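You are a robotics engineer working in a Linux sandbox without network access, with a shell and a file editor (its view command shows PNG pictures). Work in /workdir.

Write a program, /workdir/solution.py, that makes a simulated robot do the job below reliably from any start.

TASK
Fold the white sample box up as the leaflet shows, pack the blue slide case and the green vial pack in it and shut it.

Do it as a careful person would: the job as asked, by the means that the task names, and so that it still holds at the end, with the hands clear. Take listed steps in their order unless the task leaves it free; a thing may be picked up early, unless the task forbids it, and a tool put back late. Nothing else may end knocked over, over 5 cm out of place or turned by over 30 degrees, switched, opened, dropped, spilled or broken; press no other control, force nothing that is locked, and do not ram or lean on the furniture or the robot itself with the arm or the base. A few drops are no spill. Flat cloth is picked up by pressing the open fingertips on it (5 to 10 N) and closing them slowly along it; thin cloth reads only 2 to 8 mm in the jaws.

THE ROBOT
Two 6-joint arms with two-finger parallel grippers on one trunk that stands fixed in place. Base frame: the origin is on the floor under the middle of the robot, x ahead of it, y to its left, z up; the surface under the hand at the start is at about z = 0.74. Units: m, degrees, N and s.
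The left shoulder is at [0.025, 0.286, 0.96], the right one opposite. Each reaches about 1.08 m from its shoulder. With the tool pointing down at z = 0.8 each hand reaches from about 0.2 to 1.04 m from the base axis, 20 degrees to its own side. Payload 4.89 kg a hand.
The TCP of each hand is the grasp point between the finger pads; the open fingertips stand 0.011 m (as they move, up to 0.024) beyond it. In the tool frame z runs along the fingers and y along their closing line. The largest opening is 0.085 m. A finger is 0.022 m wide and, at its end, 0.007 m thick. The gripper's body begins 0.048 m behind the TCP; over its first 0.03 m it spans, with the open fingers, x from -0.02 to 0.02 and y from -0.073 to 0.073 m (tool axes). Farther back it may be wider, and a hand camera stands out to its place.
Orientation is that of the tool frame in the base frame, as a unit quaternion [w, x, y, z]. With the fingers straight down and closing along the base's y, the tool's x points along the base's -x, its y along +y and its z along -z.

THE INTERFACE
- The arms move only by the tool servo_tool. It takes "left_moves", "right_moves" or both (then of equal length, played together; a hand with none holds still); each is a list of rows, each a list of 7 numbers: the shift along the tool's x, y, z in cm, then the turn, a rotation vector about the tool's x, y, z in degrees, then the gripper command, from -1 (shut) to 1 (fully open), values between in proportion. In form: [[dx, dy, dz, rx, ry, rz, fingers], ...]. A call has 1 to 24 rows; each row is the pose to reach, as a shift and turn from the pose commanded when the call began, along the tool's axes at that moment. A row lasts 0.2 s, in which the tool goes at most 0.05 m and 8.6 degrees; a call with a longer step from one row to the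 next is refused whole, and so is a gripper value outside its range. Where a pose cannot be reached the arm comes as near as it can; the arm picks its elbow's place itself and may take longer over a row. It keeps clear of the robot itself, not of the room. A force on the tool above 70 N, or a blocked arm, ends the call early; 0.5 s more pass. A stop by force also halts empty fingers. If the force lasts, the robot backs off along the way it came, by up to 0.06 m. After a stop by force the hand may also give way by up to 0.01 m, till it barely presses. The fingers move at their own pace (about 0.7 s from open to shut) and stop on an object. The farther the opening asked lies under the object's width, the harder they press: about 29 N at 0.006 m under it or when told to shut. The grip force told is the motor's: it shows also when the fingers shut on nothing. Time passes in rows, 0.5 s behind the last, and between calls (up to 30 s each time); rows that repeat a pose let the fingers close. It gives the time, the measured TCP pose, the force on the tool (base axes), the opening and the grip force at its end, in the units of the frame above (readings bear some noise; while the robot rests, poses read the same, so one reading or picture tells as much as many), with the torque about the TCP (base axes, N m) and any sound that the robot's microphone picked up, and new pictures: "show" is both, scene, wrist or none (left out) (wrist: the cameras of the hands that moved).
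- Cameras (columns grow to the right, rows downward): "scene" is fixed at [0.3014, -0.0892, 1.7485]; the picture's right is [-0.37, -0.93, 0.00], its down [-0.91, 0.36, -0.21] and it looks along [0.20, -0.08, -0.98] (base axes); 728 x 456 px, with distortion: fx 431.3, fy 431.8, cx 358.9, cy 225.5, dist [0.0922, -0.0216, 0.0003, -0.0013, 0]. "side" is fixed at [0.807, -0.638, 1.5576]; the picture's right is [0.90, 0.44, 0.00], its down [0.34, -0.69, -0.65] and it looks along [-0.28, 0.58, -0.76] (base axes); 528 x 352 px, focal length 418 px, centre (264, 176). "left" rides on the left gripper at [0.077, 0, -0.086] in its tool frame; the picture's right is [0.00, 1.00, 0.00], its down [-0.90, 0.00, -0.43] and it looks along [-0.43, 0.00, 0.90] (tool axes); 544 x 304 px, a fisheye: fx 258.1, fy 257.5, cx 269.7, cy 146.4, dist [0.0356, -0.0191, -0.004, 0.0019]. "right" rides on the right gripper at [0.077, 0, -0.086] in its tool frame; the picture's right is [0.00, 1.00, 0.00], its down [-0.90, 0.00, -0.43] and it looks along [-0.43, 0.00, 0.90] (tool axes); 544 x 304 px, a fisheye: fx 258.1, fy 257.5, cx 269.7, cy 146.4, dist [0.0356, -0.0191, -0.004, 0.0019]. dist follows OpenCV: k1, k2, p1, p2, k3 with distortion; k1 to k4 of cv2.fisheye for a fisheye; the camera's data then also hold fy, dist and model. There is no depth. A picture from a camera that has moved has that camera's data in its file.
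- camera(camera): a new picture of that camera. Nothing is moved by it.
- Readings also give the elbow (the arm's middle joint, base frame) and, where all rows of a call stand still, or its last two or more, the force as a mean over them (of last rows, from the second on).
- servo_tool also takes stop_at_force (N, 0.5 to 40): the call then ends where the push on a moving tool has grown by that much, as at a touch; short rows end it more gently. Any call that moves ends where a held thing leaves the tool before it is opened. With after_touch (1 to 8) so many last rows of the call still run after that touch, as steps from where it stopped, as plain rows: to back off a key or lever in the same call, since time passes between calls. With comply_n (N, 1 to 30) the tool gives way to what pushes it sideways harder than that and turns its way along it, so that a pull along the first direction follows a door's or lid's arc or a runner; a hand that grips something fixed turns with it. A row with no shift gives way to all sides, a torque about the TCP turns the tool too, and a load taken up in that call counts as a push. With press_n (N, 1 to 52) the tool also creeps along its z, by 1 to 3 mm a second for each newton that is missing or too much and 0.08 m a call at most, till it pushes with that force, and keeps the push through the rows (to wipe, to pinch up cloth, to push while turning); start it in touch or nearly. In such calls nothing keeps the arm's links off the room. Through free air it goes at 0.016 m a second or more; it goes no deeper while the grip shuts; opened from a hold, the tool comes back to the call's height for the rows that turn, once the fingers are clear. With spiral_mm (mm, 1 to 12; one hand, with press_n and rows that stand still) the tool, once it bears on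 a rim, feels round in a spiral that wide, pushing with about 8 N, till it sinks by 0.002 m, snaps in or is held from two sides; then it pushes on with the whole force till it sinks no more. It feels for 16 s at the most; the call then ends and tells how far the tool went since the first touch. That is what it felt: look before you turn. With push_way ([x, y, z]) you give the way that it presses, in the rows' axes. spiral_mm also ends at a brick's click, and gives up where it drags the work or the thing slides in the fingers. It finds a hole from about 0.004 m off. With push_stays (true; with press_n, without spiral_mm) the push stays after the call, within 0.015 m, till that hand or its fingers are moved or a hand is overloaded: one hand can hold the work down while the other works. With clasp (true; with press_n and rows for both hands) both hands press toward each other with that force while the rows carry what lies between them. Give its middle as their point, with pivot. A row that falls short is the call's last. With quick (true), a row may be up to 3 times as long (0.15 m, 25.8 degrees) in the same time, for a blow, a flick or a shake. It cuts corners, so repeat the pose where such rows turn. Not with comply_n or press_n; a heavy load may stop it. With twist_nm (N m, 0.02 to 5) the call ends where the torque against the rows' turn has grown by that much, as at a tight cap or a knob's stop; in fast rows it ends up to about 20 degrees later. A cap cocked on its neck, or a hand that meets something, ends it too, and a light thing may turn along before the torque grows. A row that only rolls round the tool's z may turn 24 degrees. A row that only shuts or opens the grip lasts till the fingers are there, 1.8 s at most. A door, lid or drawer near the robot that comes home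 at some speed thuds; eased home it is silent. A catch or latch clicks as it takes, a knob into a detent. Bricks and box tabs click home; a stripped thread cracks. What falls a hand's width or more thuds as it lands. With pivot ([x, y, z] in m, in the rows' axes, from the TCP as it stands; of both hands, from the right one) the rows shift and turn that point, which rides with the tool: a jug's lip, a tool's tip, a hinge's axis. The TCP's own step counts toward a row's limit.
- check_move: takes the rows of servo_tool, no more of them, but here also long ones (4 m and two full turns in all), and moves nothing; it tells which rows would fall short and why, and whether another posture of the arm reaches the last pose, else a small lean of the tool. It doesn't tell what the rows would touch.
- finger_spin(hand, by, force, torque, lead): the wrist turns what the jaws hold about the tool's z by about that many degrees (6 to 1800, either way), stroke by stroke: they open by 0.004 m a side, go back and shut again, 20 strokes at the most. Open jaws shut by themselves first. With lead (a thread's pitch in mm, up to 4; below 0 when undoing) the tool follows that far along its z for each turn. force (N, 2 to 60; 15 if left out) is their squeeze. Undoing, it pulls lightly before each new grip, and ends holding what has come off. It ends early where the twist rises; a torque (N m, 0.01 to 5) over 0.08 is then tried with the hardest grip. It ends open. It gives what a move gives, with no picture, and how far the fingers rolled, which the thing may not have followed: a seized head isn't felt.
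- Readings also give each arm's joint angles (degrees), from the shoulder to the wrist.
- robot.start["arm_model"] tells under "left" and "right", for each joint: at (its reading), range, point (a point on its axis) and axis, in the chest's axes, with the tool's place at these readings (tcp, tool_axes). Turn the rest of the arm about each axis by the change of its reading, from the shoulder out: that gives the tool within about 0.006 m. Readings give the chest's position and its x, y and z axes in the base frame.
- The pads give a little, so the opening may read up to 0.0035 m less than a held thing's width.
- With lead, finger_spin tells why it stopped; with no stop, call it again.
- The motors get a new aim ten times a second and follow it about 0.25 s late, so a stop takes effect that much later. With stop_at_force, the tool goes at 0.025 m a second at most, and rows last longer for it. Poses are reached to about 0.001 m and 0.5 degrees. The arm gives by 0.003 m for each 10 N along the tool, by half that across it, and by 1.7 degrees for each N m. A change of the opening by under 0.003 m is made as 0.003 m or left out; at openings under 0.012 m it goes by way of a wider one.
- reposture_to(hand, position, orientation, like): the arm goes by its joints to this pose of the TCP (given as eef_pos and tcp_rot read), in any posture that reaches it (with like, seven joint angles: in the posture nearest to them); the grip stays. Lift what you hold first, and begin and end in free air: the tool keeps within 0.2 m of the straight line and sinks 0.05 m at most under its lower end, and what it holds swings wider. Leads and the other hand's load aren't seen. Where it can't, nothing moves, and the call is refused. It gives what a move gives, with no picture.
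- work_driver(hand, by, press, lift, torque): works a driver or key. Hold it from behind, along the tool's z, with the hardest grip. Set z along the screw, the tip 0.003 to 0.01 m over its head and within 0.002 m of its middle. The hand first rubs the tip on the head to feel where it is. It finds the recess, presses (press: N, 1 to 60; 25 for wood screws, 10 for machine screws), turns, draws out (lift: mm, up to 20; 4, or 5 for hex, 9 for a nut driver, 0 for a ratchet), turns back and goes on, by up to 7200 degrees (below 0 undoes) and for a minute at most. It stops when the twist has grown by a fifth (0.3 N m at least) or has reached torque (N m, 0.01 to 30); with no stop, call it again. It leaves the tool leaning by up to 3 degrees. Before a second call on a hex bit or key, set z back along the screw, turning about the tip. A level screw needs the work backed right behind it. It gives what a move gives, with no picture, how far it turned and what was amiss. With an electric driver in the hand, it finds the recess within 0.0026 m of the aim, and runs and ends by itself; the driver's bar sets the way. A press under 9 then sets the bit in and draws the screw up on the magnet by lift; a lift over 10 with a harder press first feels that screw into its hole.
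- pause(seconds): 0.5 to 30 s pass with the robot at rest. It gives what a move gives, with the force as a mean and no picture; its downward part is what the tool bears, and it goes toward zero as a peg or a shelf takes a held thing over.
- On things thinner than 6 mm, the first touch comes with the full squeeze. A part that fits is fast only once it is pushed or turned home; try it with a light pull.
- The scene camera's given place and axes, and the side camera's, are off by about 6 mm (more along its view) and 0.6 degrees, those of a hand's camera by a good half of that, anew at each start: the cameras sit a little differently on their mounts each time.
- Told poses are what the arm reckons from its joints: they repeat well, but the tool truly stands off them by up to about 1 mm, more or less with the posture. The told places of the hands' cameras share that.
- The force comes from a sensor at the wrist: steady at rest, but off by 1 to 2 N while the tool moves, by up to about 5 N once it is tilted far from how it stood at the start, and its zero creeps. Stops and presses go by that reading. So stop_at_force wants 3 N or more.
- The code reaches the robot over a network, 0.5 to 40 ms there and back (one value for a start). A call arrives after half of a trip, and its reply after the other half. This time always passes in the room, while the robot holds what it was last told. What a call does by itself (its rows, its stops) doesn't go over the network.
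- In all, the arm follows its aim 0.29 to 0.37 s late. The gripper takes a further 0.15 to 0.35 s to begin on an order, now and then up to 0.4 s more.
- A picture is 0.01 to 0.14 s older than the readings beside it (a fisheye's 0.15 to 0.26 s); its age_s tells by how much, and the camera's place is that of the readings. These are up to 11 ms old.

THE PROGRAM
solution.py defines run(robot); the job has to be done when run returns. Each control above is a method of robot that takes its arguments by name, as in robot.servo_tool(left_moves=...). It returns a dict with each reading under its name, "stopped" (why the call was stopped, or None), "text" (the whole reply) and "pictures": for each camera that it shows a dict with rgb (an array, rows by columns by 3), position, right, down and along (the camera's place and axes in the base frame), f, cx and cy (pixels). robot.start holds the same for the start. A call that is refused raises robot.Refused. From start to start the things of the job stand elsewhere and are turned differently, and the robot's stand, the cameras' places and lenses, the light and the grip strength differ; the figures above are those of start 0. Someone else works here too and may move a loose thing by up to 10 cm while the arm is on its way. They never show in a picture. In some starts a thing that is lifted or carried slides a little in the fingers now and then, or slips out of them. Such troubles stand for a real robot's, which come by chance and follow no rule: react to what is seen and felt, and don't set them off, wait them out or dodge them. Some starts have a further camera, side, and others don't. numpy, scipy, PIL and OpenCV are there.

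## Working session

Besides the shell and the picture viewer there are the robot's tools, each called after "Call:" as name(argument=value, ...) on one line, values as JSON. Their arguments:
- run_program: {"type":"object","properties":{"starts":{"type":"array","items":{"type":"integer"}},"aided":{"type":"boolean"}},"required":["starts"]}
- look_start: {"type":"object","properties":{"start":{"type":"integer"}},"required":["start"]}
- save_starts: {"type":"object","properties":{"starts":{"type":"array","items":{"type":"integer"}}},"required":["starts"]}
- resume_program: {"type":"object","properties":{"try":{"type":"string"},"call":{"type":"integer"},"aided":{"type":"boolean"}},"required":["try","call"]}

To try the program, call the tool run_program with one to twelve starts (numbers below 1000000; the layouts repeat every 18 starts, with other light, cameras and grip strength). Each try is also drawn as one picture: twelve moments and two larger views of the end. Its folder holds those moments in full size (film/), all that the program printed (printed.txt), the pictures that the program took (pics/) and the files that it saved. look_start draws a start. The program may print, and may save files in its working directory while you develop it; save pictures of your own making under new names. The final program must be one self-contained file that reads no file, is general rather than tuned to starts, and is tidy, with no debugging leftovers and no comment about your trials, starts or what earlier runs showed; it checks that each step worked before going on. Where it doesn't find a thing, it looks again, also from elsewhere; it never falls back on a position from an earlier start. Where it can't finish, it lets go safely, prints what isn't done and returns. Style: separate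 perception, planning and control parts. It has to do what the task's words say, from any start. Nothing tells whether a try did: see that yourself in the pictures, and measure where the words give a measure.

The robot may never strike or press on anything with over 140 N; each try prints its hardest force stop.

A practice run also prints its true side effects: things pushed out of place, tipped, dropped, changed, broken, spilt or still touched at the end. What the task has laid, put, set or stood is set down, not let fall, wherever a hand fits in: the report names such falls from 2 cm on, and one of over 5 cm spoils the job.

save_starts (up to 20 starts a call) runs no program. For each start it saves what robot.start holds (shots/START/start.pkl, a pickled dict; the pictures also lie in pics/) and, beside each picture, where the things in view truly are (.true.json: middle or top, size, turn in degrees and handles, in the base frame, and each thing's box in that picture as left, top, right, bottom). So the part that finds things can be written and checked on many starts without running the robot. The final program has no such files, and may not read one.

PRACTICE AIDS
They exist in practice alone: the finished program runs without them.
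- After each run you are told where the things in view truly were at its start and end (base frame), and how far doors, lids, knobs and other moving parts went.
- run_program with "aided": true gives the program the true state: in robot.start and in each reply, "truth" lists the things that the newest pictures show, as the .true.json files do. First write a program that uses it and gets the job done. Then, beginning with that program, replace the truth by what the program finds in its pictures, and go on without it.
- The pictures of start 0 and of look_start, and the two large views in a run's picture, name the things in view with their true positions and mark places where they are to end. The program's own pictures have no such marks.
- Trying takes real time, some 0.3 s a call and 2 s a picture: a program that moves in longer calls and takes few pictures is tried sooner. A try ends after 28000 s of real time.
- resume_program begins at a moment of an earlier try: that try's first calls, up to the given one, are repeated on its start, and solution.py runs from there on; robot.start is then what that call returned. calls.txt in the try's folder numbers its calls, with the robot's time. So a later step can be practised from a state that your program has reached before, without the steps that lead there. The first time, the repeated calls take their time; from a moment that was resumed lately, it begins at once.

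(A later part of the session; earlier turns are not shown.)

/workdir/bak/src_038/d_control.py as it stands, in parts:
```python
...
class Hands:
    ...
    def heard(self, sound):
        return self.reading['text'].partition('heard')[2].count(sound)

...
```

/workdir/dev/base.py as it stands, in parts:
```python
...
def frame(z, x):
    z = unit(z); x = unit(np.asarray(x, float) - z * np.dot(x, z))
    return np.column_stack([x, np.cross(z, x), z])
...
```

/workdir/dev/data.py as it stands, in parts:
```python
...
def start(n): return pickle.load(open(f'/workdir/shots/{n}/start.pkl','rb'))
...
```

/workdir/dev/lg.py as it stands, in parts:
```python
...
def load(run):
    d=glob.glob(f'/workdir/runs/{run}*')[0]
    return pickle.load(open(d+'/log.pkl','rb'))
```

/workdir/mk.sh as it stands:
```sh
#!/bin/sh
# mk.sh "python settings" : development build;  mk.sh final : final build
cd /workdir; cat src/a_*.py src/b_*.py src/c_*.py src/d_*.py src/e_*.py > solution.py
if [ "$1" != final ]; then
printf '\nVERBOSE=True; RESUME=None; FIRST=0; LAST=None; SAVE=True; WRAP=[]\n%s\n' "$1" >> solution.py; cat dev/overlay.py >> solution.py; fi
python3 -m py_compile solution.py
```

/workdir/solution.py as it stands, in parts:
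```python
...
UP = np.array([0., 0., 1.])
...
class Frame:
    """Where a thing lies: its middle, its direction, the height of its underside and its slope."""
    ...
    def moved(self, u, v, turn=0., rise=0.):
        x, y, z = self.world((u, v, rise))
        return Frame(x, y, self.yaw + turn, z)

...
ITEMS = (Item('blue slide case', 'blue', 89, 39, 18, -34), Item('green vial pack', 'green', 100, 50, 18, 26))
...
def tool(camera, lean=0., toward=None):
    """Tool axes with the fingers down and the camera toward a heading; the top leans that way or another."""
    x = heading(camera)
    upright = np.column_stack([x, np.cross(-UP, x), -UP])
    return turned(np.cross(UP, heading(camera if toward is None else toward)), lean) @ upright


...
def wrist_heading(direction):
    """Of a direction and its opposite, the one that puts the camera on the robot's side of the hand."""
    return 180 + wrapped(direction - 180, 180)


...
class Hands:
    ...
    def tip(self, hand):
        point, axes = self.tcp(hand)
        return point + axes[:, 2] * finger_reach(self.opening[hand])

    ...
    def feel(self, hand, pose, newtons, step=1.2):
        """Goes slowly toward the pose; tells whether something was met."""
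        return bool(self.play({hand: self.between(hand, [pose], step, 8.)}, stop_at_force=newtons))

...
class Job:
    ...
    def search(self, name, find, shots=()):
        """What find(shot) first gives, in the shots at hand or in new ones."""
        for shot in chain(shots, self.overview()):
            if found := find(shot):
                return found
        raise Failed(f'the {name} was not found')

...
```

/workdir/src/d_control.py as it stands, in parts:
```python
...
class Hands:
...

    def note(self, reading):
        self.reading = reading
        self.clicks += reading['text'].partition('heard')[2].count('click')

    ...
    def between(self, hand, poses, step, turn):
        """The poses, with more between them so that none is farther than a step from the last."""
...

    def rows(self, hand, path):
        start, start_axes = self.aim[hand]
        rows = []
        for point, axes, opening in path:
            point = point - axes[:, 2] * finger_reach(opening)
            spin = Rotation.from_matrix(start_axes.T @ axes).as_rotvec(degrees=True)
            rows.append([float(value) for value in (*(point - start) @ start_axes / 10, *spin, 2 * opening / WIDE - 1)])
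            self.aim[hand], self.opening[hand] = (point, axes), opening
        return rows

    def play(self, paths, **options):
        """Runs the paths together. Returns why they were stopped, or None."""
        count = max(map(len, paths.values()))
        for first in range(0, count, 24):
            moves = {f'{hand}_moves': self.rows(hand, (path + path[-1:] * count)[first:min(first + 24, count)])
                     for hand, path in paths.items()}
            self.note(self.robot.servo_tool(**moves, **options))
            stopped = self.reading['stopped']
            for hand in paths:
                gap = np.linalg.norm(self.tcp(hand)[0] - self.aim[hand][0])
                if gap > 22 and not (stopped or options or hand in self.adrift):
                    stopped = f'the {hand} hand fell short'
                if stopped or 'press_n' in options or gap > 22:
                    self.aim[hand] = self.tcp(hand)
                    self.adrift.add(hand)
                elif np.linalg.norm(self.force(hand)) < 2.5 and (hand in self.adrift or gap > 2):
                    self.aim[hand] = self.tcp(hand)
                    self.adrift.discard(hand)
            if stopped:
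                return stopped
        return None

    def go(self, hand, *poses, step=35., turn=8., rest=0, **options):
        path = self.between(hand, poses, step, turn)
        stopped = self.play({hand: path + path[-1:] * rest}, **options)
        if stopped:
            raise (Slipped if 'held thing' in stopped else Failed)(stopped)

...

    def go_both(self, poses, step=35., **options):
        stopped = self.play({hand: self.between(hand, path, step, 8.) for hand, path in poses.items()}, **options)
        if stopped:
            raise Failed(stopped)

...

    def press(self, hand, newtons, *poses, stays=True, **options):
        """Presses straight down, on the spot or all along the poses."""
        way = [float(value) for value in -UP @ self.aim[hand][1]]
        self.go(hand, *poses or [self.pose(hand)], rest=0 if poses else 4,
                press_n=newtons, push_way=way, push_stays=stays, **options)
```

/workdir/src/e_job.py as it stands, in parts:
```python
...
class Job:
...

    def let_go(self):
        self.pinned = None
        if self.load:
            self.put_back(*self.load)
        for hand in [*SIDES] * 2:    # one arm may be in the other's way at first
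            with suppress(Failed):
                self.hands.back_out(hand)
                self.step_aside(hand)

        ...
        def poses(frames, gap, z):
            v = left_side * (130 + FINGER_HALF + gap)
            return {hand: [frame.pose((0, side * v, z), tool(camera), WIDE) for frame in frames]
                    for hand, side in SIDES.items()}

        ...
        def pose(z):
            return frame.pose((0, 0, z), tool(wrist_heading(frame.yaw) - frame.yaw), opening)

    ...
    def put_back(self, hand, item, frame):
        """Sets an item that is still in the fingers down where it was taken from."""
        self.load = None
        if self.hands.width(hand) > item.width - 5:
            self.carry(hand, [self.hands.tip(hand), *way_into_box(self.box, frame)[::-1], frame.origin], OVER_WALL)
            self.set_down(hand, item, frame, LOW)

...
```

```bash
cd /workdir; python3 - <<'EOF'
def edit(p,*pairs):
    s=open(p).read()
    for a,b in pairs:
        assert s.count(a)==1,(a,s.count(a)); s=s.replace(a,b)
    open(p,'w').write(s)
edit('src/d_control.py',
('''    def go_both(self, poses, step=35., **options):
        stopped = self.play({hand: self.between(hand, path, step, 8.) for hand, path in poses.items()}, **options)
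''','''    def go_both(self, poses, step=35.):
        stopped = self.play({hand: self.between(hand, path, step, 8.) for hand, path in poses.items()})
'''),
('''    def press(self, hand, newtons, *poses, stays=True, **options):
        """Presses straight down, on the spot or all along the poses."""
        way = [float(value) for value in -UP @ self.aim[hand][1]]
        self.go(hand, *poses or [self.pose(hand)], rest=0 if poses else 4,
                press_n=newtons, push_way=way, push_stays=stays, **options)
''','''    def press(self, hand, newtons):
        """Presses straight down and keeps the push till the hand is moved."""
        way = [float(value) for value in -UP @ self.aim[hand][1]]
        self.go(hand, self.pose(hand), rest=4, press_n=newtons, push_way=way, push_stays=True)
'''),
('''    def go(self, hand, *poses, step=35., turn=8., rest=0, **options):
''','''    def go(self, hand, *poses, step=35., turn=8., rest=0, **options):
        """Goes through the poses, by so many mm and degrees a row at most, and rests at the last for some rows."""
'''),
('''    def note(self, reading):
''','''    def note(self, reading):
        """Keeps a reading and counts the clicks that were heard."""
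'''),
('''    def rows(self, hand, path):
''','''    def rows(self, hand, path):
        """The path as rows for servo_tool; its end becomes the hand's aim."""
'''),
('''        """Runs the paths together. Returns why they were stopped, or None."""
''','''        """Runs the paths together. Returns why they were stopped, or None.

        A stop or a press shifts the robot's own aim, so the hand counts as adrift till it is measured in free air.
        """
'''))
edit('src/e_job.py',
('''    def let_go(self):
        self.pinned = None
        if self.load:
            self.put_back(*self.load)
''','''    def let_go(self):
        """Sets down what is carried and takes both hands clear."""
        self.pinned = None
        if self.load:
            with suppress(Failed):
                self.put_back(*self.load)
'''))
EOF
awk 'length>120 {print FILENAME": "FNR}' src/*.py; cp -r src bak/src_order78_c; ./mk.sh final; grep -n -i "pickle\|open(\|truth\|aided\|trial\|start [0-9]" solution.py; wc -l solution.py; md5sum solution.py
```

```text
328:    def agreement(trial):
329:        change = sum(abs(trial[panel] - folds[panel]) for panel in loose)
330:        return np.sum(view.silhouette(box_solids(trial), frame) * card) - 5 * change
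1399 solution.py
93eb6f9f80d41341539a2c40e880a450  solution.py
```

Call:
run_program(starts=[100,101,102,103,104,105,106,107,108,109])

```text
start 100: the program ran to its end; ended at 652 s after 323 calls; force stops 0; side effects: none; picture: runs/060_start100/film.png
truly, at the start (base frame, m): white sample box middle [0.484, -0.017, 0.741], turned -99.0 degrees; blue slide case middle [0.555, 0.287, 0.749], turned 113.0 degrees; white sample box inside top [0.486, -0.017, 0.743], turned -99.0 degrees; green vial pack middle [0.468, -0.258, 0.749], turned 156.0 degrees; white sample box right lid wing middle [0.657, -0.139, 0.741], turned to 0.0 degrees (shut 90.0, open 0.0); white sample box right back ear middle [0.562, -0.135, 0.741], turned to 0.0 degrees (shut 90.0, open 0.0); white sample box left side middle [0.5, 0.088, 0.741], turned to -0.0 degrees (shut 90.0, open 0.0); white sample box left back ear middle [0.594, 0.073, 0.741], turned to 0.0 degrees (shut 90.0, open 0.0); white sample box left front ear middle [0.403, 0.102, 0.741], turned to -0.0 degrees (shut 90.0, open 0.0); white sample box right side middle [0.468, -0.121, 0.741], turned to -0.0 degrees (shut 90.0, open 0.0); white sample box lid middle [0.668, -0.045, 0.741], turned to 0.0 degrees (shut 90.0, open 0.0); white sample box lid flap middle [0.753, -0.057, 0.741], turned to 0.0 degrees (shut 90.0, open 0.0); white sample box back wall middle [0.579, -0.031, 0.741], turned to -0.0 degrees (shut 90.0, open 0.0); white sample box left lid wing middle [0.685, 0.049, 0.741], turned to 0.0 degrees (shut 90.0, open 0.0); white sample box front wall middle [0.389, -0.002, 0.741], turned to -0.0 degrees (shut 90.0, open 0.0); white sample box wall top middle [0.362, 0.002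, 0.741], turned to -0.0 degrees (shut 90.0, open 0.0)
truly, at the end (base frame, m): white sample box middle [0.547, 0.005, 0.741], turned -179.0 degrees; blue slide case middle [0.511, 0.006, 0.752], turned 90.0 degrees; white sample box inside top [0.547, 0.003, 0.743], turned -179.0 degrees; green vial pack middle [0.573, 0.005, 0.752], turned 90.0 degrees
truly, parts that move: white sample box right lid wing turns from 90 (shut) to 0 (open) degrees: 0 at the start, 0 to 151.4 on the way, 87.8 at the end; white sample box right back ear turns from 90 (shut) to 0 (open) degrees: 0 at the start, -0.1 to 164.1 on the way, 89.4 at the end; white sample box left side turns from 90 (shut) to 0 (open) degrees: -0 at the start, -0.1 to 134.9 on the way, 89.5 at the end; white sample box left back ear turns from 90 (shut) to 0 (open) degrees: 0 at the start, -1.2 to 162.9 on the way, 89.4 at the end; white sample box left front ear turns from 90 (shut) to 0 (open) degrees: -0 at the start, -1.2 to 152.8 on the way, 89.6 at the end; white sample box right side turns from 90 (shut) to 0 (open) degrees: -0 at the start, -0.1 to 132.3 on the way, 89.5 at the end; white sample box lid turns from 90 (shut) to 0 (open) degrees: 0 at the start, -0.4 to 92.9 on the way, 92.9 at the end; white sample box lid flap turns from 90 (shut) to 0 (open) degrees: 0 at the start, -7.2 to 100.7 on the way, 86.7 at the end
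The box is folded, packed and shut.

start 101: the program ran to its end; ended at 619 s after 310 calls; force stops 0; side effects: none; picture: runs/060_start101/film.png
truly, at the start (base frame, m): white sample box middle [0.448, 0.009, 0.741], turned -98.0 degrees; blue slide case middle [0.478, 0.272, 0.749], turned -42.0 degrees; white sample box inside top [0.449, 0.008, 0.743], turned -98.0 degrees; green vial pack middle [0.348, -0.232, 0.749], turned 99.0 degrees; white sample box right back ear middle [0.528, -0.109, 0.741], turned to 0.0 degrees (shut 90.0, open 0.0); white sample box right lid wing middle [0.623, -0.111, 0.741], turned to 0.0 degrees (shut 90.0, open 0.0); white sample box right side middle [0.434, -0.096, 0.741], turned to -0.0 degrees (shut 90.0, open 0.0); white sample box left back ear middle [0.556, 0.1, 0.741], turned to 0.0 degrees (shut 90.0, open 0.0); white sample box back wall middle [0.543, -0.004, 0.741], turned to -0.0 degrees (shut 90.0, open 0.0); white sample box left lid wing middle [0.648, 0.078, 0.741], turned to 0.0 degrees (shut 90.0, open 0.0); white sample box lid middle [0.632, -0.016, 0.741], turned to -0.0 degrees (shut 90.0, open 0.0); white sample box left side middle [0.462, 0.113, 0.741], turned to -0.0 degrees (shut 90.0, open 0.0); white sample box right front ear middle [0.337, -0.083, 0.741], turned to -0.0 degrees (shut 90.0, open 0.0); white sample box lid flap middle [0.717, -0.028, 0.741], turned to 0.0 degrees (shut 90.0, open 0.0); white sample box front wall middle [0.353, 0.021, 0.741], turned to -0.0 degrees (shut 90.0, open 0.0); white sample box left front ear middle [0.365, 0.126, 0.741], turned to -0.0 degrees (shut 90.0, open 0.0)
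truly, at the end (base frame, m): white sample box middle [0.546, 0.017, 0.741], turned -180.0 degrees; blue slide case middle [0.509, 0.019, 0.752], turned -91.0 degrees; white sample box inside top [0.546, 0.015, 0.743], turned -180.0 degrees; green vial pack middle [0.572, 0.017, 0.752], turned 90.0 degrees
truly, parts that move: white sample box right back ear turns from 90 (shut) to 0 (open) degrees: 0 at the start, -0.2 to 164.2 on the way, 89.4 at the end; white sample box right lid wing turns from 90 (shut) to 0 (open) degrees: 0 at the start, 0 to 149 on the way, 87.7 at the end; white sample box right side turns from 90 (shut) to 0 (open) degrees: -0 at the start, -0.1 to 132.8 on the way, 89.5 at the end; white sample box left back ear turns from 90 (shut) to 0 (open) degrees: 0 at the start, -1.7 to 162.5 on the way, 89.4 at the end; white sample box back wall turns from 90 (shut) to 0 (open) degrees: -0 at the start, -1.2 to 90.7 on the way, 87.4 at the end; white sample box left lid wing turns from 90 (shut) to 0 (open) degrees: 0 at the start, 0 to 150.1 on the way, 87.7 at the end; white sample box lid turns from 90 (shut) to 0 (open) degrees: -0 at the start, -0.3 to 93.2 on the way, 93.2 at the end; white sample box left side turns from 90 (shut) to 0 (open) degrees: -0 at the start, -0.1 to 135.2 on the way, 89.5 at the end
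The box is folded, packed and shut.

start 102: the program ran to its end; ended at 660 s after 321 calls; force stops 0; side effects: none; picture: runs/060_start102/film.png
truly, at the start (base frame, m): white sample box middle [0.444, -0.048, 0.741], turned -132.0 degrees; blue slide case middle [0.358, 0.222, 0.749], turned 143.0 degrees; white sample box inside top [0.445, -0.049, 0.743], turned -132.0 degrees; green vial pack middle [0.394, -0.34, 0.749], turned -83.0 degrees; white sample box left side middle [0.515, 0.03, 0.741], turned to -0.0 degrees (shut 90.0, open 0.0); white sample box left front ear middle [0.443, 0.096, 0.741], turned to -0.0 degrees (shut 90.0, open 0.0); white sample box lid flap middle [0.645, -0.231, 0.741], turned to 0.0 degrees (shut 90.0, open 0.0); white sample box left back ear middle [0.585, -0.034, 0.741], turned to 0.0 degrees (shut 90.0, open 0.0); white sample box right lid wing middle [0.52, -0.246, 0.741], turned to 0.0 degrees (shut 90.0, open 0.0); white sample box front wall middle [0.373, 0.016, 0.741], turned to -0.0 degrees (shut 90.0, open 0.0); white sample box wall top middle [0.353, 0.035, 0.741], turned to -0.0 degrees (shut 90.0, open 0.0); white sample box inner wall middle [0.333, 0.053, 0.741], turned to 0.0 degrees (shut 90.0, open 0.0); white sample box lid middle [0.581, -0.173, 0.741], turned to 0.0 degrees (shut 90.0, open 0.0); white sample box back wall middle [0.515, -0.113, 0.741], turned to -0.0 degrees (shut 90.0, open 0.0); white sample box left lid wing middle [0.648, -0.105, 0.741], turned to 0.0 degrees (shut 90.0, open 0.0); box leaflet middle [0.905, 0.016, 0.873], turned -101.0 degrees
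truly, at the end (base frame, m): white sample box middle [0.549, 0.014, 0.741], turned -180.0 degrees; blue slide case middle [0.514, 0.017, 0.752], turned 90.0 degrees; white sample box inside top [0.549, 0.013, 0.743], turned -180.0 degrees; green vial pack middle [0.576, 0.014, 0.752], turned -89.0 degrees
truly, parts that move: white sample box left side turns from 90 (shut) to 0 (open) degrees: -0 at the start, -0 to 134.3 on the way, 89.5 at the end; white sample box left front ear turns from 90 (shut) to 0 (open) degrees: -0 at the start, -0.3 to 154.4 on the way, 89.6 at the end; white sample box lid flap turns from 90 (shut) to 0 (open) degrees: 0 at the start, -7.2 to 104.4 on the way, 86.8 at the end; white sample box left back ear turns from 90 (shut) to 0 (open) degrees: 0 at the start, -0.3 to 164.9 on the way, 89.4 at the end; white sample box right lid wing turns from 90 (shut) to 0 (open) degrees: 0 at the start, 0 to 153.3 on the way, 89.1 at the end; white sample box front wall turns from 90 (shut) to 0 (open) degrees: -0 at the start, -0.1 to 90.8 on the way, 89.4 at the end; white sample box wall top turns from 90 (shut) to 0 (open) degrees: -0 at the start, -0 to 97.8 on the way, 93.1 at the end; white sample box inner wall turns from 90 (shut) to 0 (open) degrees: 0 at the start, 0 to 109 on the way, 86.1 at the end
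The box is folded, packed and shut.

start 103: the program ran to its end; ended at 624 s after 308 calls; force stops 0; side effects: none; picture: runs/060_start103/film.png
truly, at the start (base frame, m): white sample box middle [0.573, 0.031, 0.741], turned -149.0 degrees; blue slide case middle [0.556, 0.298, 0.749], turned 164.0 degrees; white sample box inside top [0.573, 0.03, 0.743], turned -149.0 degrees; green vial pack middle [0.494, -0.305, 0.749], turned 109.0 degrees; white sample box right lid wing middle [0.59, -0.18, 0.741], turned to 0.0 degrees (shut 90.0, open 0.0); white sample box lid flap middle [0.714, -0.201, 0.741], turned to 0.0 degrees (shut 90.0, open 0.0); white sample box lid middle [0.669, -0.128, 0.741], turned to 0.0 degrees (shut 90.0, open 0.0); white sample box right back ear middle [0.532, -0.105, 0.741], turned to 0.0 degrees (shut 90.0, open 0.0); white sample box left front ear middle [0.612, 0.17, 0.741], turned to -0.0 degrees (shut 90.0, open 0.0); white sample box left lid wing middle [0.752, -0.081, 0.741], turned to 0.0 degrees (shut 90.0, open 0.0); white sample box back wall middle [0.622, -0.05, 0.741], turned to -0.0 degrees (shut 90.0, open 0.0); white sample box inner wall middle [0.495, 0.16, 0.741], turned to 0.0 degrees (shut 90.0, open 0.0); white sample box left side middle [0.663, 0.086, 0.741], turned to -0.0 degrees (shut 90.0, open 0.0); white sample box wall top middle [0.509, 0.137, 0.741], turned to -0.0 degrees (shut 90.0, open 0.0); white sample box front wall middle [0.523, 0.113, 0.741], turned to -0.0 degrees (shut 90.0, open 0.0); white sample box right side middle [0.482, -0.023, 0.741], turned to -0.0 degrees (shut 90.0, open 0.0)
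truly, at the end (base frame, m): white sample box middle [0.562, 0.018, 0.741], turned -179.0 degrees; blue slide case middle [0.526, 0.018, 0.752], turned 90.0 degrees; white sample box inside top [0.562, 0.016, 0.743], turned -179.0 degrees; green vial pack middle [0.589, 0.019, 0.752], turned 92.0 degrees
truly, parts that move: white sample box right lid wing turns from 90 (shut) to 0 (open) degrees: 0 at the start, 0 to 153.5 on the way, 89.1 at the end; white sample box lid flap turns from 90 (shut) to 0 (open) degrees: 0 at the start, -7.6 to 102.9 on the way, 86.6 at the end; white sample box lid turns from 90 (shut) to 0 (open) degrees: 0 at the start, -0.6 to 93 on the way, 93 at the end; white sample box right back ear turns from 90 (shut) to 0 (open) degrees: 0 at the start, -0.3 to 162.5 on the way, 89.4 at the end; white sample box left front ear turns from 90 (shut) to 0 (open) degrees: -0 at the start, -0.9 to 155.7 on the way, 89.6 at the end; white sample box left lid wing turns from 90 (shut) to 0 (open) degrees: 0 at the start, 0 to 150.2 on the way, 87.8 at the end; white sample box back wall turns from 90 (shut) to 0 (open) degrees: -0 at the start, -1.2 to 90.7 on the way, 87.4 at the end; white sample box inner wall turns from 90 (shut) to 0 (open) degrees: 0 at the start, 0 to 107.2 on the way, 86 at the end
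The box is folded, packed and shut.

start 104: the program ran to its end; ended at 653 s after 327 calls; force stops 0; side effects: none; picture: runs/060_start104/film.png
truly, at the start (base frame, m): white sample box middle [0.421, -0.003, 0.741], turned -93.0 degrees; blue slide case middle [0.436, 0.27, 0.749], turned 121.0 degrees; white sample box inside top [0.422, -0.004, 0.743], turned -93.0 degrees; green vial pack middle [0.404, -0.219, 0.749], turned -103.0 degrees; white sample box left lid wing middle [0.614, 0.083, 0.741], turned to 0.0 degrees (shut 90.0, open 0.0); white sample box left back ear middle [0.52, 0.098, 0.741], turned to 0.0 degrees (shut 90.0, open 0.0); white sample box left side middle [0.425, 0.102, 0.741], turned to -0.0 degrees (shut 90.0, open 0.0); white sample box right lid wing middle [0.605, -0.107, 0.741], turned to 0.0 degrees (shut 90.0, open 0.0); box leaflet middle [0.895, -0.1, 0.873], turned -80.0 degrees; white sample box lid middle [0.607, -0.012, 0.741], turned to -0.0 degrees (shut 90.0, open 0.0); white sample box right back ear middle [0.511, -0.113, 0.741], turned to 0.0 degrees (shut 90.0, open 0.0); white sample box back wall middle [0.516, -0.008, 0.741], turned to -0.0 degrees (shut 90.0, open 0.0); white sample box lid flap middle [0.692, -0.016, 0.741], turned to 0.0 degrees (shut 90.0, open 0.0); white sample box left front ear middle [0.328, 0.106, 0.741], turned to -0.0 degrees (shut 90.0, open 0.0); white sample box right side middle [0.416, -0.109, 0.741], turned to -0.0 degrees (shut 90.0, open 0.0)
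truly, at the end (base frame, m): white sample box middle [0.549, 0.02, 0.741], turned 180.0 degrees; blue slide case middle [0.521, 0.02, 0.752], turned 90.0 degrees; white sample box inside top [0.549, 0.019, 0.743], turned 180.0 degrees; green vial pack middle [0.582, 0.013, 0.752], turned -90.0 degrees
truly, parts that move: white sample box left lid wing turns from 90 (shut) to 0 (open) degrees: 0 at the start, 0 to 150.4 on the way, 87.7 at the end; white sample box left back ear turns from 90 (shut) to 0 (open) degrees: 0 at the start, -0.3 to 164.3 on the way, 89.4 at the end; white sample box left side turns from 90 (shut) to 0 (open) degrees: -0 at the start, -0 to 134.2 on the way, 89.5 at the end; white sample box right lid wing turns from 90 (shut) to 0 (open) degrees: 0 at the start, 0 to 152.3 on the way, 88.4 at the end; white sample box lid turns from 90 (shut) to 0 (open) degrees: -0 at the start, -0.3 to 92.6 on the way, 92.6 at the end; white sample box right back ear turns from 90 (shut) to 0 (open) degrees: 0 at the start, 0 to 163.3 on the way, 89.4 at the end; white sample box back wall turns from 90 (shut) to 0 (open) degrees: -0 at the start, -1.1 to 90.7 on the way, 87.3 at the end; white sample box lid flap turns from 90 (shut) to 0 (open) degrees: 0 at the start, -7.4 to 102.8 on the way, 87 at the end
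The box is folded, packed and shut.

start 105: the program ran to its end; ended at 633 s after 308 calls; force stops 0; side effects: none; picture: runs/060_start105/film.png
truly, at the start (base frame, m): white sample box middle [0.517, 0.046, 0.741], turned -121.0 degrees; blue slide case middle [0.443, 0.277, 0.749], turned 47.0 degrees; white sample box inside top [0.519, 0.046, 0.743], turned -121.0 degrees; green vial pack middle [0.419, -0.228, 0.749], turned 138.0 degrees; white sample box right lid wing middle [0.63, -0.133, 0.741], turned to 0.0 degrees (shut 90.0, open 0.0); white sample box right back ear middle [0.544, -0.093, 0.741], turned to 0.0 degrees (shut 90.0, open 0.0); white sample box lid middle [0.677, -0.05, 0.741], turned to -0.0 degrees (shut 90.0, open 0.0); white sample box back wall middle [0.599, -0.003, 0.741], turned to -0.0 degrees (shut 90.0, open 0.0); white sample box right side middle [0.463, -0.044, 0.741], turned to -0.0 degrees (shut 90.0, open 0.0); white sample box lid flap middle [0.75, -0.094, 0.741], turned to 0.0 degrees (shut 90.0, open 0.0); white sample box left lid wing middle [0.728, 0.03, 0.741], turned to 0.0 degrees (shut 90.0, open 0.0); white sample box right front ear middle [0.379, 0.006, 0.741], turned to -0.0 degrees (shut 90.0, open 0.0); white sample box left back ear middle [0.653, 0.087, 0.741], turned to 0.0 degrees (shut 90.0, open 0.0); white sample box left side middle [0.572, 0.137, 0.741], turned to -0.0 degrees (shut 90.0, open 0.0); box leaflet middle [0.945, 0.174, 0.873], turned -96.0 degrees; white sample box left front ear middle [0.488, 0.187, 0.741], turned to -0.0 degrees (shut 90.0, open 0.0)
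truly, at the end (base frame, m): white sample box middle [0.546, 0.02, 0.741], turned -179.0 degrees; blue slide case middle [0.51, 0.015, 0.752], turned 91.0 degrees; white sample box inside top [0.546, 0.018, 0.743], turned -179.0 degrees; green vial pack middle [0.573, 0.022, 0.752], turned 91.0 degrees
truly, parts that move: white sample box right lid wing turns from 90 (shut) to 0 (open) degrees: 0 at the start, 0 to 153.9 on the way, 89.4 at the end; white sample box right back ear turns from 90 (shut) to 0 (open) degrees: 0 at the start, -0.2 to 163 on the way, 89.4 at the end; white sample box lid turns from 90 (shut) to 0 (open) degrees: -0 at the start, -0.5 to 93.1 on the way, 93.1 at the end; white sample box back wall turns from 90 (shut) to 0 (open) degrees: -0 at the start, -1.4 to 90.7 on the way, 87.4 at the end; white sample box right side turns from 90 (shut) to 0 (open) degrees: -0 at the start, -0.1 to 133 on the way, 89.5 at the end; white sample box lid flap turns from 90 (shut) to 0 (open) degrees: 0 at the start, -7.2 to 103.7 on the way, 86.5 at the end; white sample box left lid wing turns from 90 (shut) to 0 (open) degrees: 0 at the start, 0 to 151.2 on the way, 87.9 at the end; white sample box right front ear turns from 90 (shut) to 0 (open) degrees: -0 at the start, -0 to 151.6 on the way, 89.6 at the end
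The box is folded, packed and shut.

start 106: the program ran to its end; ended at 642 s after 341 calls; force stops 0; side effects: none; picture: runs/060_start106/film.png
truly, at the start (base frame, m): white sample box middle [0.435, 0.02, 0.741], turned -179.0 degrees; blue slide case middle [0.359, 0.304, 0.749], turned -116.0 degrees; white sample box inside top [0.435, 0.018, 0.743], turned -179.0 degrees; green vial pack middle [0.33, -0.343, 0.749], turned -102.0 degrees; white sample box left lid wing middle [0.534, -0.167, 0.741], turned to 0.0 degrees (shut 90.0, open 0.0); white sample box left back ear middle [0.542, -0.073, 0.741], turned to 0.0 degrees (shut 90.0, open 0.0); white sample box lid middle [0.438, -0.166, 0.741], turned to 0.0 degrees (shut 90.0, open 0.0); box leaflet middle [0.799, 0.065, 0.873], turned -76.0 degrees; white sample box lid flap middle [0.44, -0.252, 0.741], turned to 0.0 degrees (shut 90.0, open 0.0); white sample box back wall middle [0.437, -0.076, 0.741], turned to -0.0 degrees (shut 90.0, open 0.0); white sample box left front ear middle [0.538, 0.119, 0.741], turned to -0.0 degrees (shut 90.0, open 0.0); white sample box left side middle [0.54, 0.022, 0.741], turned to -0.0 degrees (shut 90.0, open 0.0); white sample box inner wall middle [0.431, 0.17, 0.741], turned to 0.0 degrees (shut 90.0, open 0.0); white sample box right lid wing middle [0.343, -0.171, 0.741], turned to 0.0 degrees (shut 90.0, open 0.0); white sample box wall top middle [0.432, 0.143, 0.741], turned to -0.0 degrees (shut 90.0, open 0.0); white sample box front wall middle [0.433, 0.116, 0.741], turned to -0.0 degrees (shut 90.0, open 0.0)
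truly, at the end (base frame, m): white sample box middle [0.442, 0.025, 0.741], turned -180.0 degrees; blue slide case middle [0.279, 0.33, 0.749], turned -111.0 degrees; white sample box inside top [0.442, 0.024, 0.743], turned -180.0 degrees; green vial pack middle [0.555, -0.382, 0.749], turned -103.0 degrees; white sample box lid flap middle [0.443, -0.162, 0.895], turned to 50.6 degrees (shut 90.0, open 0.0); white sample box lid middle [0.443, -0.125, 0.823], turned to 13.8 degrees (shut 90.0, open 0.0); white sample box right lid wing middle [0.365, -0.113, 0.837], turned to 89.9 degrees (shut 90.0, open 0.0)
truly, parts that move: white sample box left lid wing turns from 90 (shut) to 0 (open) degrees: 0 at the start, 0 to 148.4 on the way, 86.7 at the end; white sample box left back ear turns from 90 (shut) to 0 (open) degrees: 0 at the start, -0.5 to 164.6 on the way, 95.5 at the end; white sample box lid turns from 90 (shut) to 0 (open) degrees: 0 at the start, -0.2 to 31.6 on the way, 13.8 at the end; white sample box lid flap turns from 90 (shut) to 0 (open) degrees: 0 at the start, -7.2 to 92.5 on the way, 50.6 at the end; white sample box back wall turns from 90 (shut) to 0 (open) degrees: -0 at the start, -1.1 to 83.2 on the way, 38 at the end; white sample box left front ear turns from 90 (shut) to 0 (open) degrees: -0 at the start, -0.6 to 154.4 on the way, 89.6 at the end; white sample box left side turns from 90 (shut) to 0 (open) degrees: -0 at the start, -0 to 134.5 on the way, 89.5 at the end; white sample box inner wall turns from 90 (shut) to 0 (open) degrees: 0 at the start, 0 to 109.3 on the way, 86 at the end
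Stopped: the blue slide case was not gripped. Not done: pack the slide case and the vial pack; shut the lid

start 107: the program ran to its end; ended at 675 s after 324 calls; force stops 0; side effects: none; picture: runs/060_start107/film.png
truly, at the start (base frame, m): white sample box middle [0.56, 0.009, 0.741], turned -146.0 degrees; blue slide case middle [0.528, 0.273, 0.749], turned -155.0 degrees; white sample box inside top [0.561, 0.008, 0.743], turned -146.0 degrees; green vial pack middle [0.445, -0.277, 0.749], turned -122.0 degrees; white sample box right lid wing middle [0.586, -0.201, 0.741], turned to 0.0 degrees (shut 90.0, open 0.0); white sample box right back ear middle [0.525, -0.129, 0.741], turned to 0.0 degrees (shut 90.0, open 0.0); white sample box lid middle [0.664, -0.145, 0.741], turned to 0.0 degrees (shut 90.0, open 0.0); white sample box lid flap middle [0.712, -0.217, 0.741], turned to 0.0 degrees (shut 90.0, open 0.0); white sample box back wall middle [0.613, -0.07, 0.741], turned to -0.0 degrees (shut 90.0, open 0.0); white sample box right side middle [0.472, -0.05, 0.741], turned to -0.0 degrees (shut 90.0, open 0.0); white sample box left front ear middle [0.593, 0.149, 0.741], turned to -0.0 degrees (shut 90.0, open 0.0); white sample box left lid wing middle [0.744, -0.095, 0.741], turned to 0.0 degrees (shut 90.0, open 0.0); white sample box left back ear middle [0.701, -0.011, 0.741], turned to 0.0 degrees (shut 90.0, open 0.0); white sample box left side middle [0.648, 0.068, 0.741], turned to -0.0 degrees (shut 90.0, open 0.0); white sample box inner wall middle [0.476, 0.134, 0.741], turned to 0.0 degrees (shut 90.0, open 0.0); white sample box wall top middle [0.491, 0.111, 0.741], turned to -0.0 degrees (shut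 90.0, open 0.0)
truly, at the end (base frame, m): white sample box middle [0.564, 0.016, 0.741], turned -180.0 degrees; blue slide case middle [0.53, 0.009, 0.752], turned -89.0 degrees; white sample box inside top [0.564, 0.014, 0.743], turned -180.0 degrees; green vial pack middle [0.591, 0.011, 0.752], turned -90.0 degrees
truly, parts that move: white sample box right lid wing turns from 90 (shut) to 0 (open) degrees: 0 at the start, 0 to 154.2 on the way, 89.6 at the end; white sample box right back ear turns from 90 (shut) to 0 (open) degrees: 0 at the start, -0.1 to 164.3 on the way, 89.4 at the end; white sample box lid turns from 90 (shut) to 0 (open) degrees: 0 at the start, -0.2 to 93.4 on the way, 93.4 at the end; white sample box lid flap turns from 90 (shut) to 0 (open) degrees: 0 at the start, -7.5 to 102.1 on the way, 86.3 at the end; white sample box back wall turns from 90 (shut) to 0 (open) degrees: -0 at the start, -1 to 90.7 on the way, 87.4 at the end; white sample box right side turns from 90 (shut) to 0 (open) degrees: -0 at the start, -0.1 to 132.6 on the way, 89.5 at the end; white sample box left front ear turns from 90 (shut) to 0 (open) degrees: -0 at the start, -1.3 to 153.8 on the way, 89.6 at the end; white sample box left lid wing turns from 90 (shut) to 0 (open) degrees: 0 at the start, 0 to 154.8 on the way, 89.7 at the end
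The box is folded, packed and shut.

start 108: the program ran to its end; ended at 705 s after 352 calls; force stops 0; side effects: none; picture: runs/060_start108/film.png
truly, at the start (base frame, m): white sample box middle [0.448, -0.075, 0.741], turned -95.0 degrees; blue slide case middle [0.475, 0.128, 0.749], turned 173.0 degrees; white sample box inside top [0.45, -0.075, 0.743], turned -95.0 degrees; green vial pack middle [0.47, -0.373, 0.749], turned -134.0 degrees; white sample box left back ear middle [0.553, 0.021, 0.741], turned to 0.0 degrees (shut 90.0, open 0.0); white sample box left side middle [0.458, 0.03, 0.741], turned to -0.0 degrees (shut 90.0, open 0.0); white sample box left lid wing middle [0.646, 0.002, 0.741], turned to 0.0 degrees (shut 90.0, open 0.0); white sample box left front ear middle [0.361, 0.039, 0.741], turned to -0.0 degrees (shut 90.0, open 0.0); white sample box back wall middle [0.544, -0.084, 0.741], turned to -0.0 degrees (shut 90.0, open 0.0); white sample box lid middle [0.634, -0.092, 0.741], turned to -0.0 degrees (shut 90.0, open 0.0); white sample box right back ear middle [0.533, -0.189, 0.741], turned to 0.0 degrees (shut 90.0, open 0.0); white sample box right side middle [0.438, -0.18, 0.741], turned to -0.0 degrees (shut 90.0, open 0.0); white sample box front wall middle [0.353, -0.066, 0.741], turned to -0.0 degrees (shut 90.0, open 0.0); white sample box right lid wing middle [0.628, -0.187, 0.741], turned to 0.0 degrees (shut 90.0, open 0.0); white sample box lid flap middle [0.719, -0.1, 0.741], turned to 0.0 degrees (shut 90.0, open 0.0); white sample box wall top middle [0.326, -0.063, 0.741], turned to -0.0 degrees (shut 90.0, open 0.0)
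truly, at the end (base frame, m): white sample box middle [0.549, 0.019, 0.741], turned -178.0 degrees; blue slide case middle [0.512, 0.019, 0.752], turned 92.0 degrees; white sample box inside top [0.549, 0.017, 0.743], turned -178.0 degrees; green vial pack middle [0.576, 0.015, 0.752], turned -88.0 degrees
truly, parts that move: white sample box left back ear turns from 90 (shut) to 0 (open) degrees: 0 at the start, -0.7 to 161.5 on the way, 89.4 at the end; white sample box left side turns from 90 (shut) to 0 (open) degrees: -0 at the start, -0.1 to 134.6 on the way, 89.6 at the end; white sample box left lid wing turns from 90 (shut) to 0 (open) degrees: 0 at the start, 0 to 149.8 on the way, 87.8 at the end; white sample box left front ear turns from 90 (shut) to 0 (open) degrees: -0 at the start, -0.7 to 154.2 on the way, 89.6 at the end; white sample box back wall turns from 90 (shut) to 0 (open) degrees: -0 at the start, -0.8 to 90.7 on the way, 87.3 at the end; white sample box lid turns from 90 (shut) to 0 (open) degrees: -0 at the start, -0.2 to 92.9 on the way, 92.9 at the end; white sample box right back ear turns from 90 (shut) to 0 (open) degrees: 0 at the start, -0.1 to 164.5 on the way, 89.4 at the end; white sample box right side turns from 90 (shut) to 0 (open) degrees: -0 at the start, -0.1 to 132.1 on the way, 89.6 at the end
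The box is folded, packed and shut.

start 109: the program ran to its end; ended at 640 s after 309 calls; force stops 0; side effects: none; picture: runs/060_start109/film.png
truly, at the start (base frame, m): white sample box middle [0.495, 0.045, 0.741], turned -128.0 degrees; blue slide case middle [0.475, 0.325, 0.749], turned 160.0 degrees; white sample box inside top [0.496, 0.044, 0.743], turned -128.0 degrees; green vial pack middle [0.518, -0.324, 0.749], turned -105.0 degrees; white sample box right lid wing middle [0.584, -0.147, 0.741], turned to 0.0 degrees (shut 90.0, open 0.0); white sample box left side middle [0.56, 0.128, 0.741], turned to -0.0 degrees (shut 90.0, open 0.0); white sample box left front ear middle [0.484, 0.188, 0.741], turned to -0.0 degrees (shut 90.0, open 0.0); white sample box lid flap middle [0.708, -0.124, 0.741], turned to 0.0 degrees (shut 90.0, open 0.0); white sample box right back ear middle [0.504, -0.097, 0.741], turned to 0.0 degrees (shut 90.0, open 0.0); white sample box lid middle [0.641, -0.071, 0.741], turned to 0.0 degrees (shut 90.0, open 0.0); white sample box left back ear middle [0.635, 0.069, 0.741], turned to 0.0 degrees (shut 90.0, open 0.0); white sample box back wall middle [0.57, -0.014, 0.741], turned to -0.0 degrees (shut 90.0, open 0.0); white sample box right side middle [0.429, -0.038, 0.741], turned to -0.0 degrees (shut 90.0, open 0.0); white sample box left lid wing middle [0.702, 0.002, 0.741], turned to 0.0 degrees (shut 90.0, open 0.0)
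truly, at the end (base frame, m): white sample box middle [0.546, 0.02, 0.741], turned -179.0 degrees; blue slide case middle [0.509, 0.021, 0.752], turned 91.0 degrees; white sample box inside top [0.546, 0.018, 0.743], turned -179.0 degrees; green vial pack middle [0.572, 0.017, 0.752], turned -89.0 degrees
truly, parts that move: white sample box right lid wing turns from 90 (shut) to 0 (open) degrees: 0 at the start, 0 to 151.8 on the way, 88.3 at the end; white sample box left side turns from 90 (shut) to 0 (open) degrees: -0 at the start, -0.1 to 134.6 on the way, 89.5 at the end; white sample box left front ear turns from 90 (shut) to 0 (open) degrees: -0 at the start, -0.8 to 154.1 on the way, 89.6 at the end; white sample box lid flap turns from 90 (shut) to 0 (open) degrees: 0 at the start, -7.1 to 102.8 on the way, 87.3 at the end; white sample box right back ear turns from 90 (shut) to 0 (open) degrees: 0 at the start, -0.2 to 163.3 on the way, 89.4 at the end; white sample box lid turns from 90 (shut) to 0 (open) degrees: 0 at the start, -0.2 to 92.2 on the way, 92.2 at the end; white sample box left back ear turns from 90 (shut) to 0 (open) degrees: 0 at the start, -0.8 to 162.8 on the way, 89.4 at the end; white sample box back wall turns from 90 (shut) to 0 (open) degrees: -0 at the start, -0.7 to 90.7 on the way, 87.3 at the end
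The box is folded, packed and shut.
```

View /workdir/runs/060_start106/film.png

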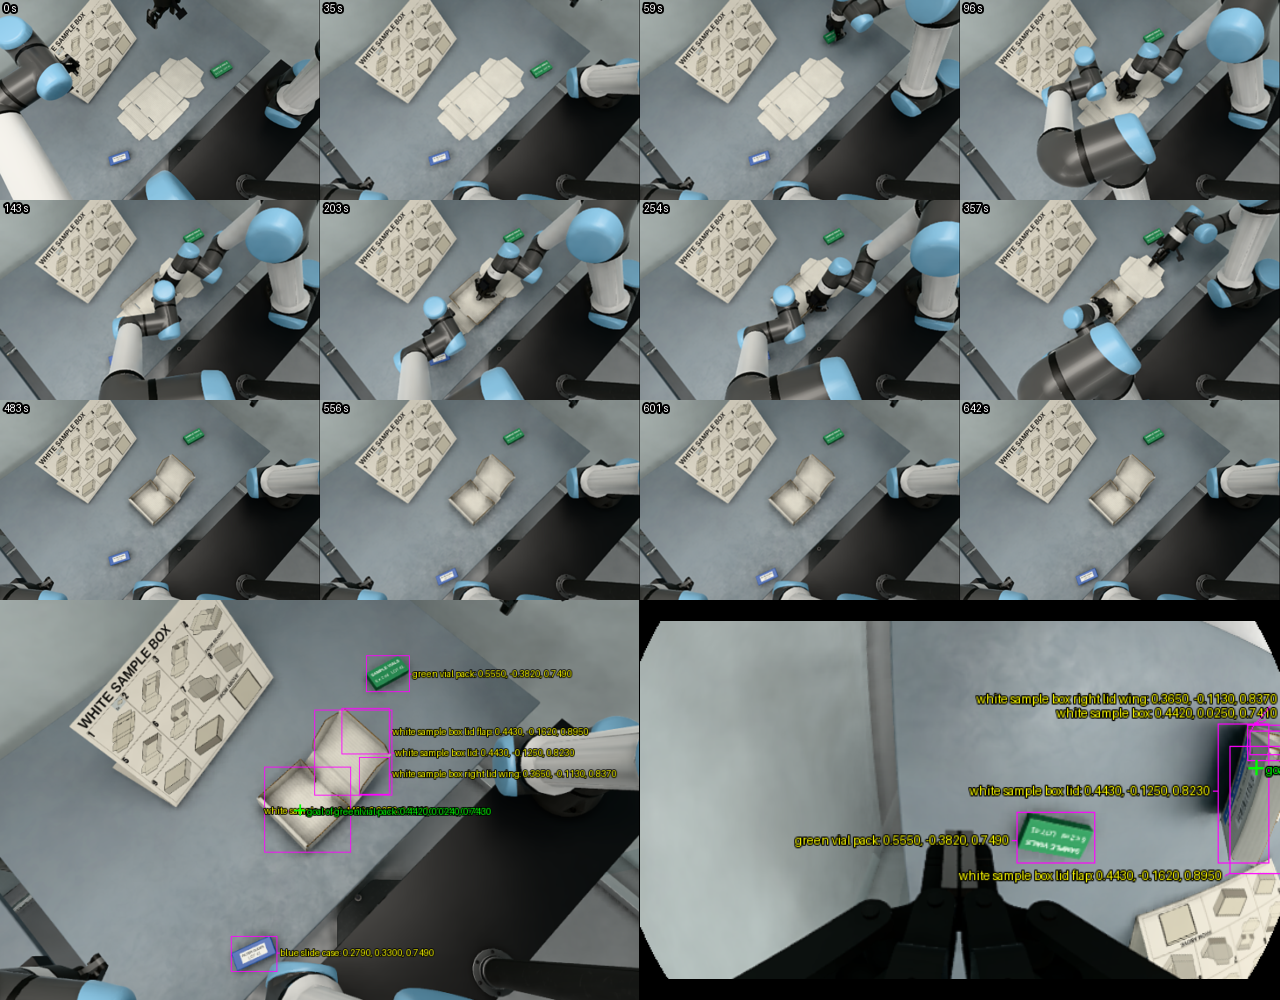

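```bash
cd /workdir; ls runs/060_start106 runs/060_start106/pics | tail -50; sed -n '236,290p' runs/060_start106/calls.txt | cut -c1-220
```

```text
178_right.json
178_right.png
184_right.json
184_right.png
191_right.json
191_right.png
198_right.json
198_right.png
200_right.json
200_right.png
236_right.json
236_right.png
238_right.json
238_right.png
257_right.json
257_right.png
263_right.json
263_right.png
273_right.json
273_right.png
276_left.json
276_left.png
278_scene.json
278_scene.png
281_left.json
281_left.png
302_scene.json
302_scene.png
304_left.json
304_left.png
306_scene.json
306_scene.png
309_left.json
309_left.png
330_scene.json
330_scene.png
332_left.json
332_left.png
334_scene.json
334_scene.png
337_left.json
337_left.png
358_scene.json
358_scene.png
360_left.json
360_left.png
362_scene.json
362_scene.png
365_left.json
365_left.png
236 477.7 s servo_tool
237 477.7 s camera
238 483.2 s servo_tool
239 483.2 s camera
240 485.8 s servo_tool
241 487.7 s servo_tool
242 487.7 s camera
243 488.8 s servo_tool
244 492.1 s servo_tool
245 494.2 s servo_tool
246 495.5 s servo_tool
247 496.6 s servo_tool
248 499.5 s servo_tool
249 501.6 s servo_tool
250 502.5 s servo_tool
251 503.6 s servo_tool
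252 505.4 s servo_tool
253 507.5 s servo_tool
254 508.4 s servo_tool
255 509.5 s servo_tool
256 511.3 s servo_tool
257 513.2 s servo_tool
258 514.1 s servo_tool
259 515.2 s servo_tool
260 517.0 s servo_tool
261 518.1 s servo_tool
262 518.1 s camera
263 523.2 s servo_tool
264 523.2 s camera
265 527.9 s servo_tool
266 527.9 s camera
267 530.9 s servo_tool
268 532.5 s servo_tool
269 532.5 s camera
270 533.6 s servo_tool
271 534.5 s servo_tool
272 536.6 s servo_tool
273 537.9 s servo_tool
274 539.0 s servo_tool
275 541.7 s servo_tool
276 543.6 s servo_tool
277 544.5 s servo_tool
278 545.6 s servo_tool
279 547.4 s servo_tool
280 549.3 s servo_tool
281 550.2 s servo_tool
282 551.3 s servo_tool
283 553.1 s servo_tool
284 555.0 s servo_tool
285 555.9 s servo_tool
286 557.0 s servo_tool
287 558.8 s servo_tool
288 559.9 s servo_tool
289 559.9 s camera
290 565.4 s servo_tool
```

```bash
cd /workdir; cp solution.py bak/solution_v1_9of10.py; cat > dev/exp_reach.txt <<'EOF'
def EXP(job):
    hands=job.hands; r=hands.robot
    def show(tag):
        o=hands.reading; print(tag, np.round(hands.tip('left')).tolist(), 'joints', o['left_joint angles'], 'elbow', o['left_elbow'], 'F', o['left_contact_force'], o['stopped'])
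    item=ITEMS[0]; frame=job.search(item.name, partial(job.eyes.find_item,item)); print(frame)
    def pose(z): return frame.pose((0,0,z), tool(wrist_heading(frame.yaw)-frame.yaw), item.width+26)
    for z in (200,75,58):
        hands.go('left',pose(z)); show(z)
    print(hands.feel('left',pose(9),6,4.)); show('feel'); print(hands.reading['text'][:700])
    aim=dict(hands.aim); op=dict(hands.opening)
    rows=hands.rows('left',[pose(z) for z in (40,30,20,9)]); hands.aim,hands.opening=aim,op
    print(r.check_move(left_moves=rows)['text'])
def RESUME(job): job.box=Frame(442,24,-90)
ATTEMPTS=1
EOF
./mk.sh "$(cat dev/exp_reach.txt)"; python3 -c "
import pickle,numpy as np
s=pickle.load(open('/workdir/shots/16/start.pkl','rb')); print(s['arm_model']['left'])"
```

```text
{'at': [-6.24, 18.13, 0.0, 93.24, 111.39, 90.01, -6.23], 'range': [[-170.0, 170.0], [-95.0, 112.0], [0.0, 0.0], [2.0, 164.0], [-66.0, 273.0], [-170.0, 170.0], [-175.0, 175.0]], 'point': [[0.06, 0.42, 0.0], [0.075, 0.2828, 0.0], [0.075, 0.2828, 0.0], [0.1922, 0.4274, 0.4039], [0.5551, 0.4671, 0.261], [0.5689, 0.3408, 0.261], [0.6683, 0.3517, 0.1611]], 'axis': [[0.0, 0.0, -1.0], [-0.1087, 0.9941, 0.0], [0.0, 0.0, 0.0], [-0.1087, 0.9941, 0.0], [0.1087, -0.9941, 0.0], [0.9941, 0.1087, 0.0003], [-0.0003, -0.0001, 1.0]], 'slides': [False, False, False, False, False, False, False], 'tcp': [0.6684, 0.3517, 0.019], 'tool_axes': [[-1.0, -0.0002, -0.0003], [-0.0002, 1.0, 0.0001], [0.0003, 0.0001, -1.0]]}
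```

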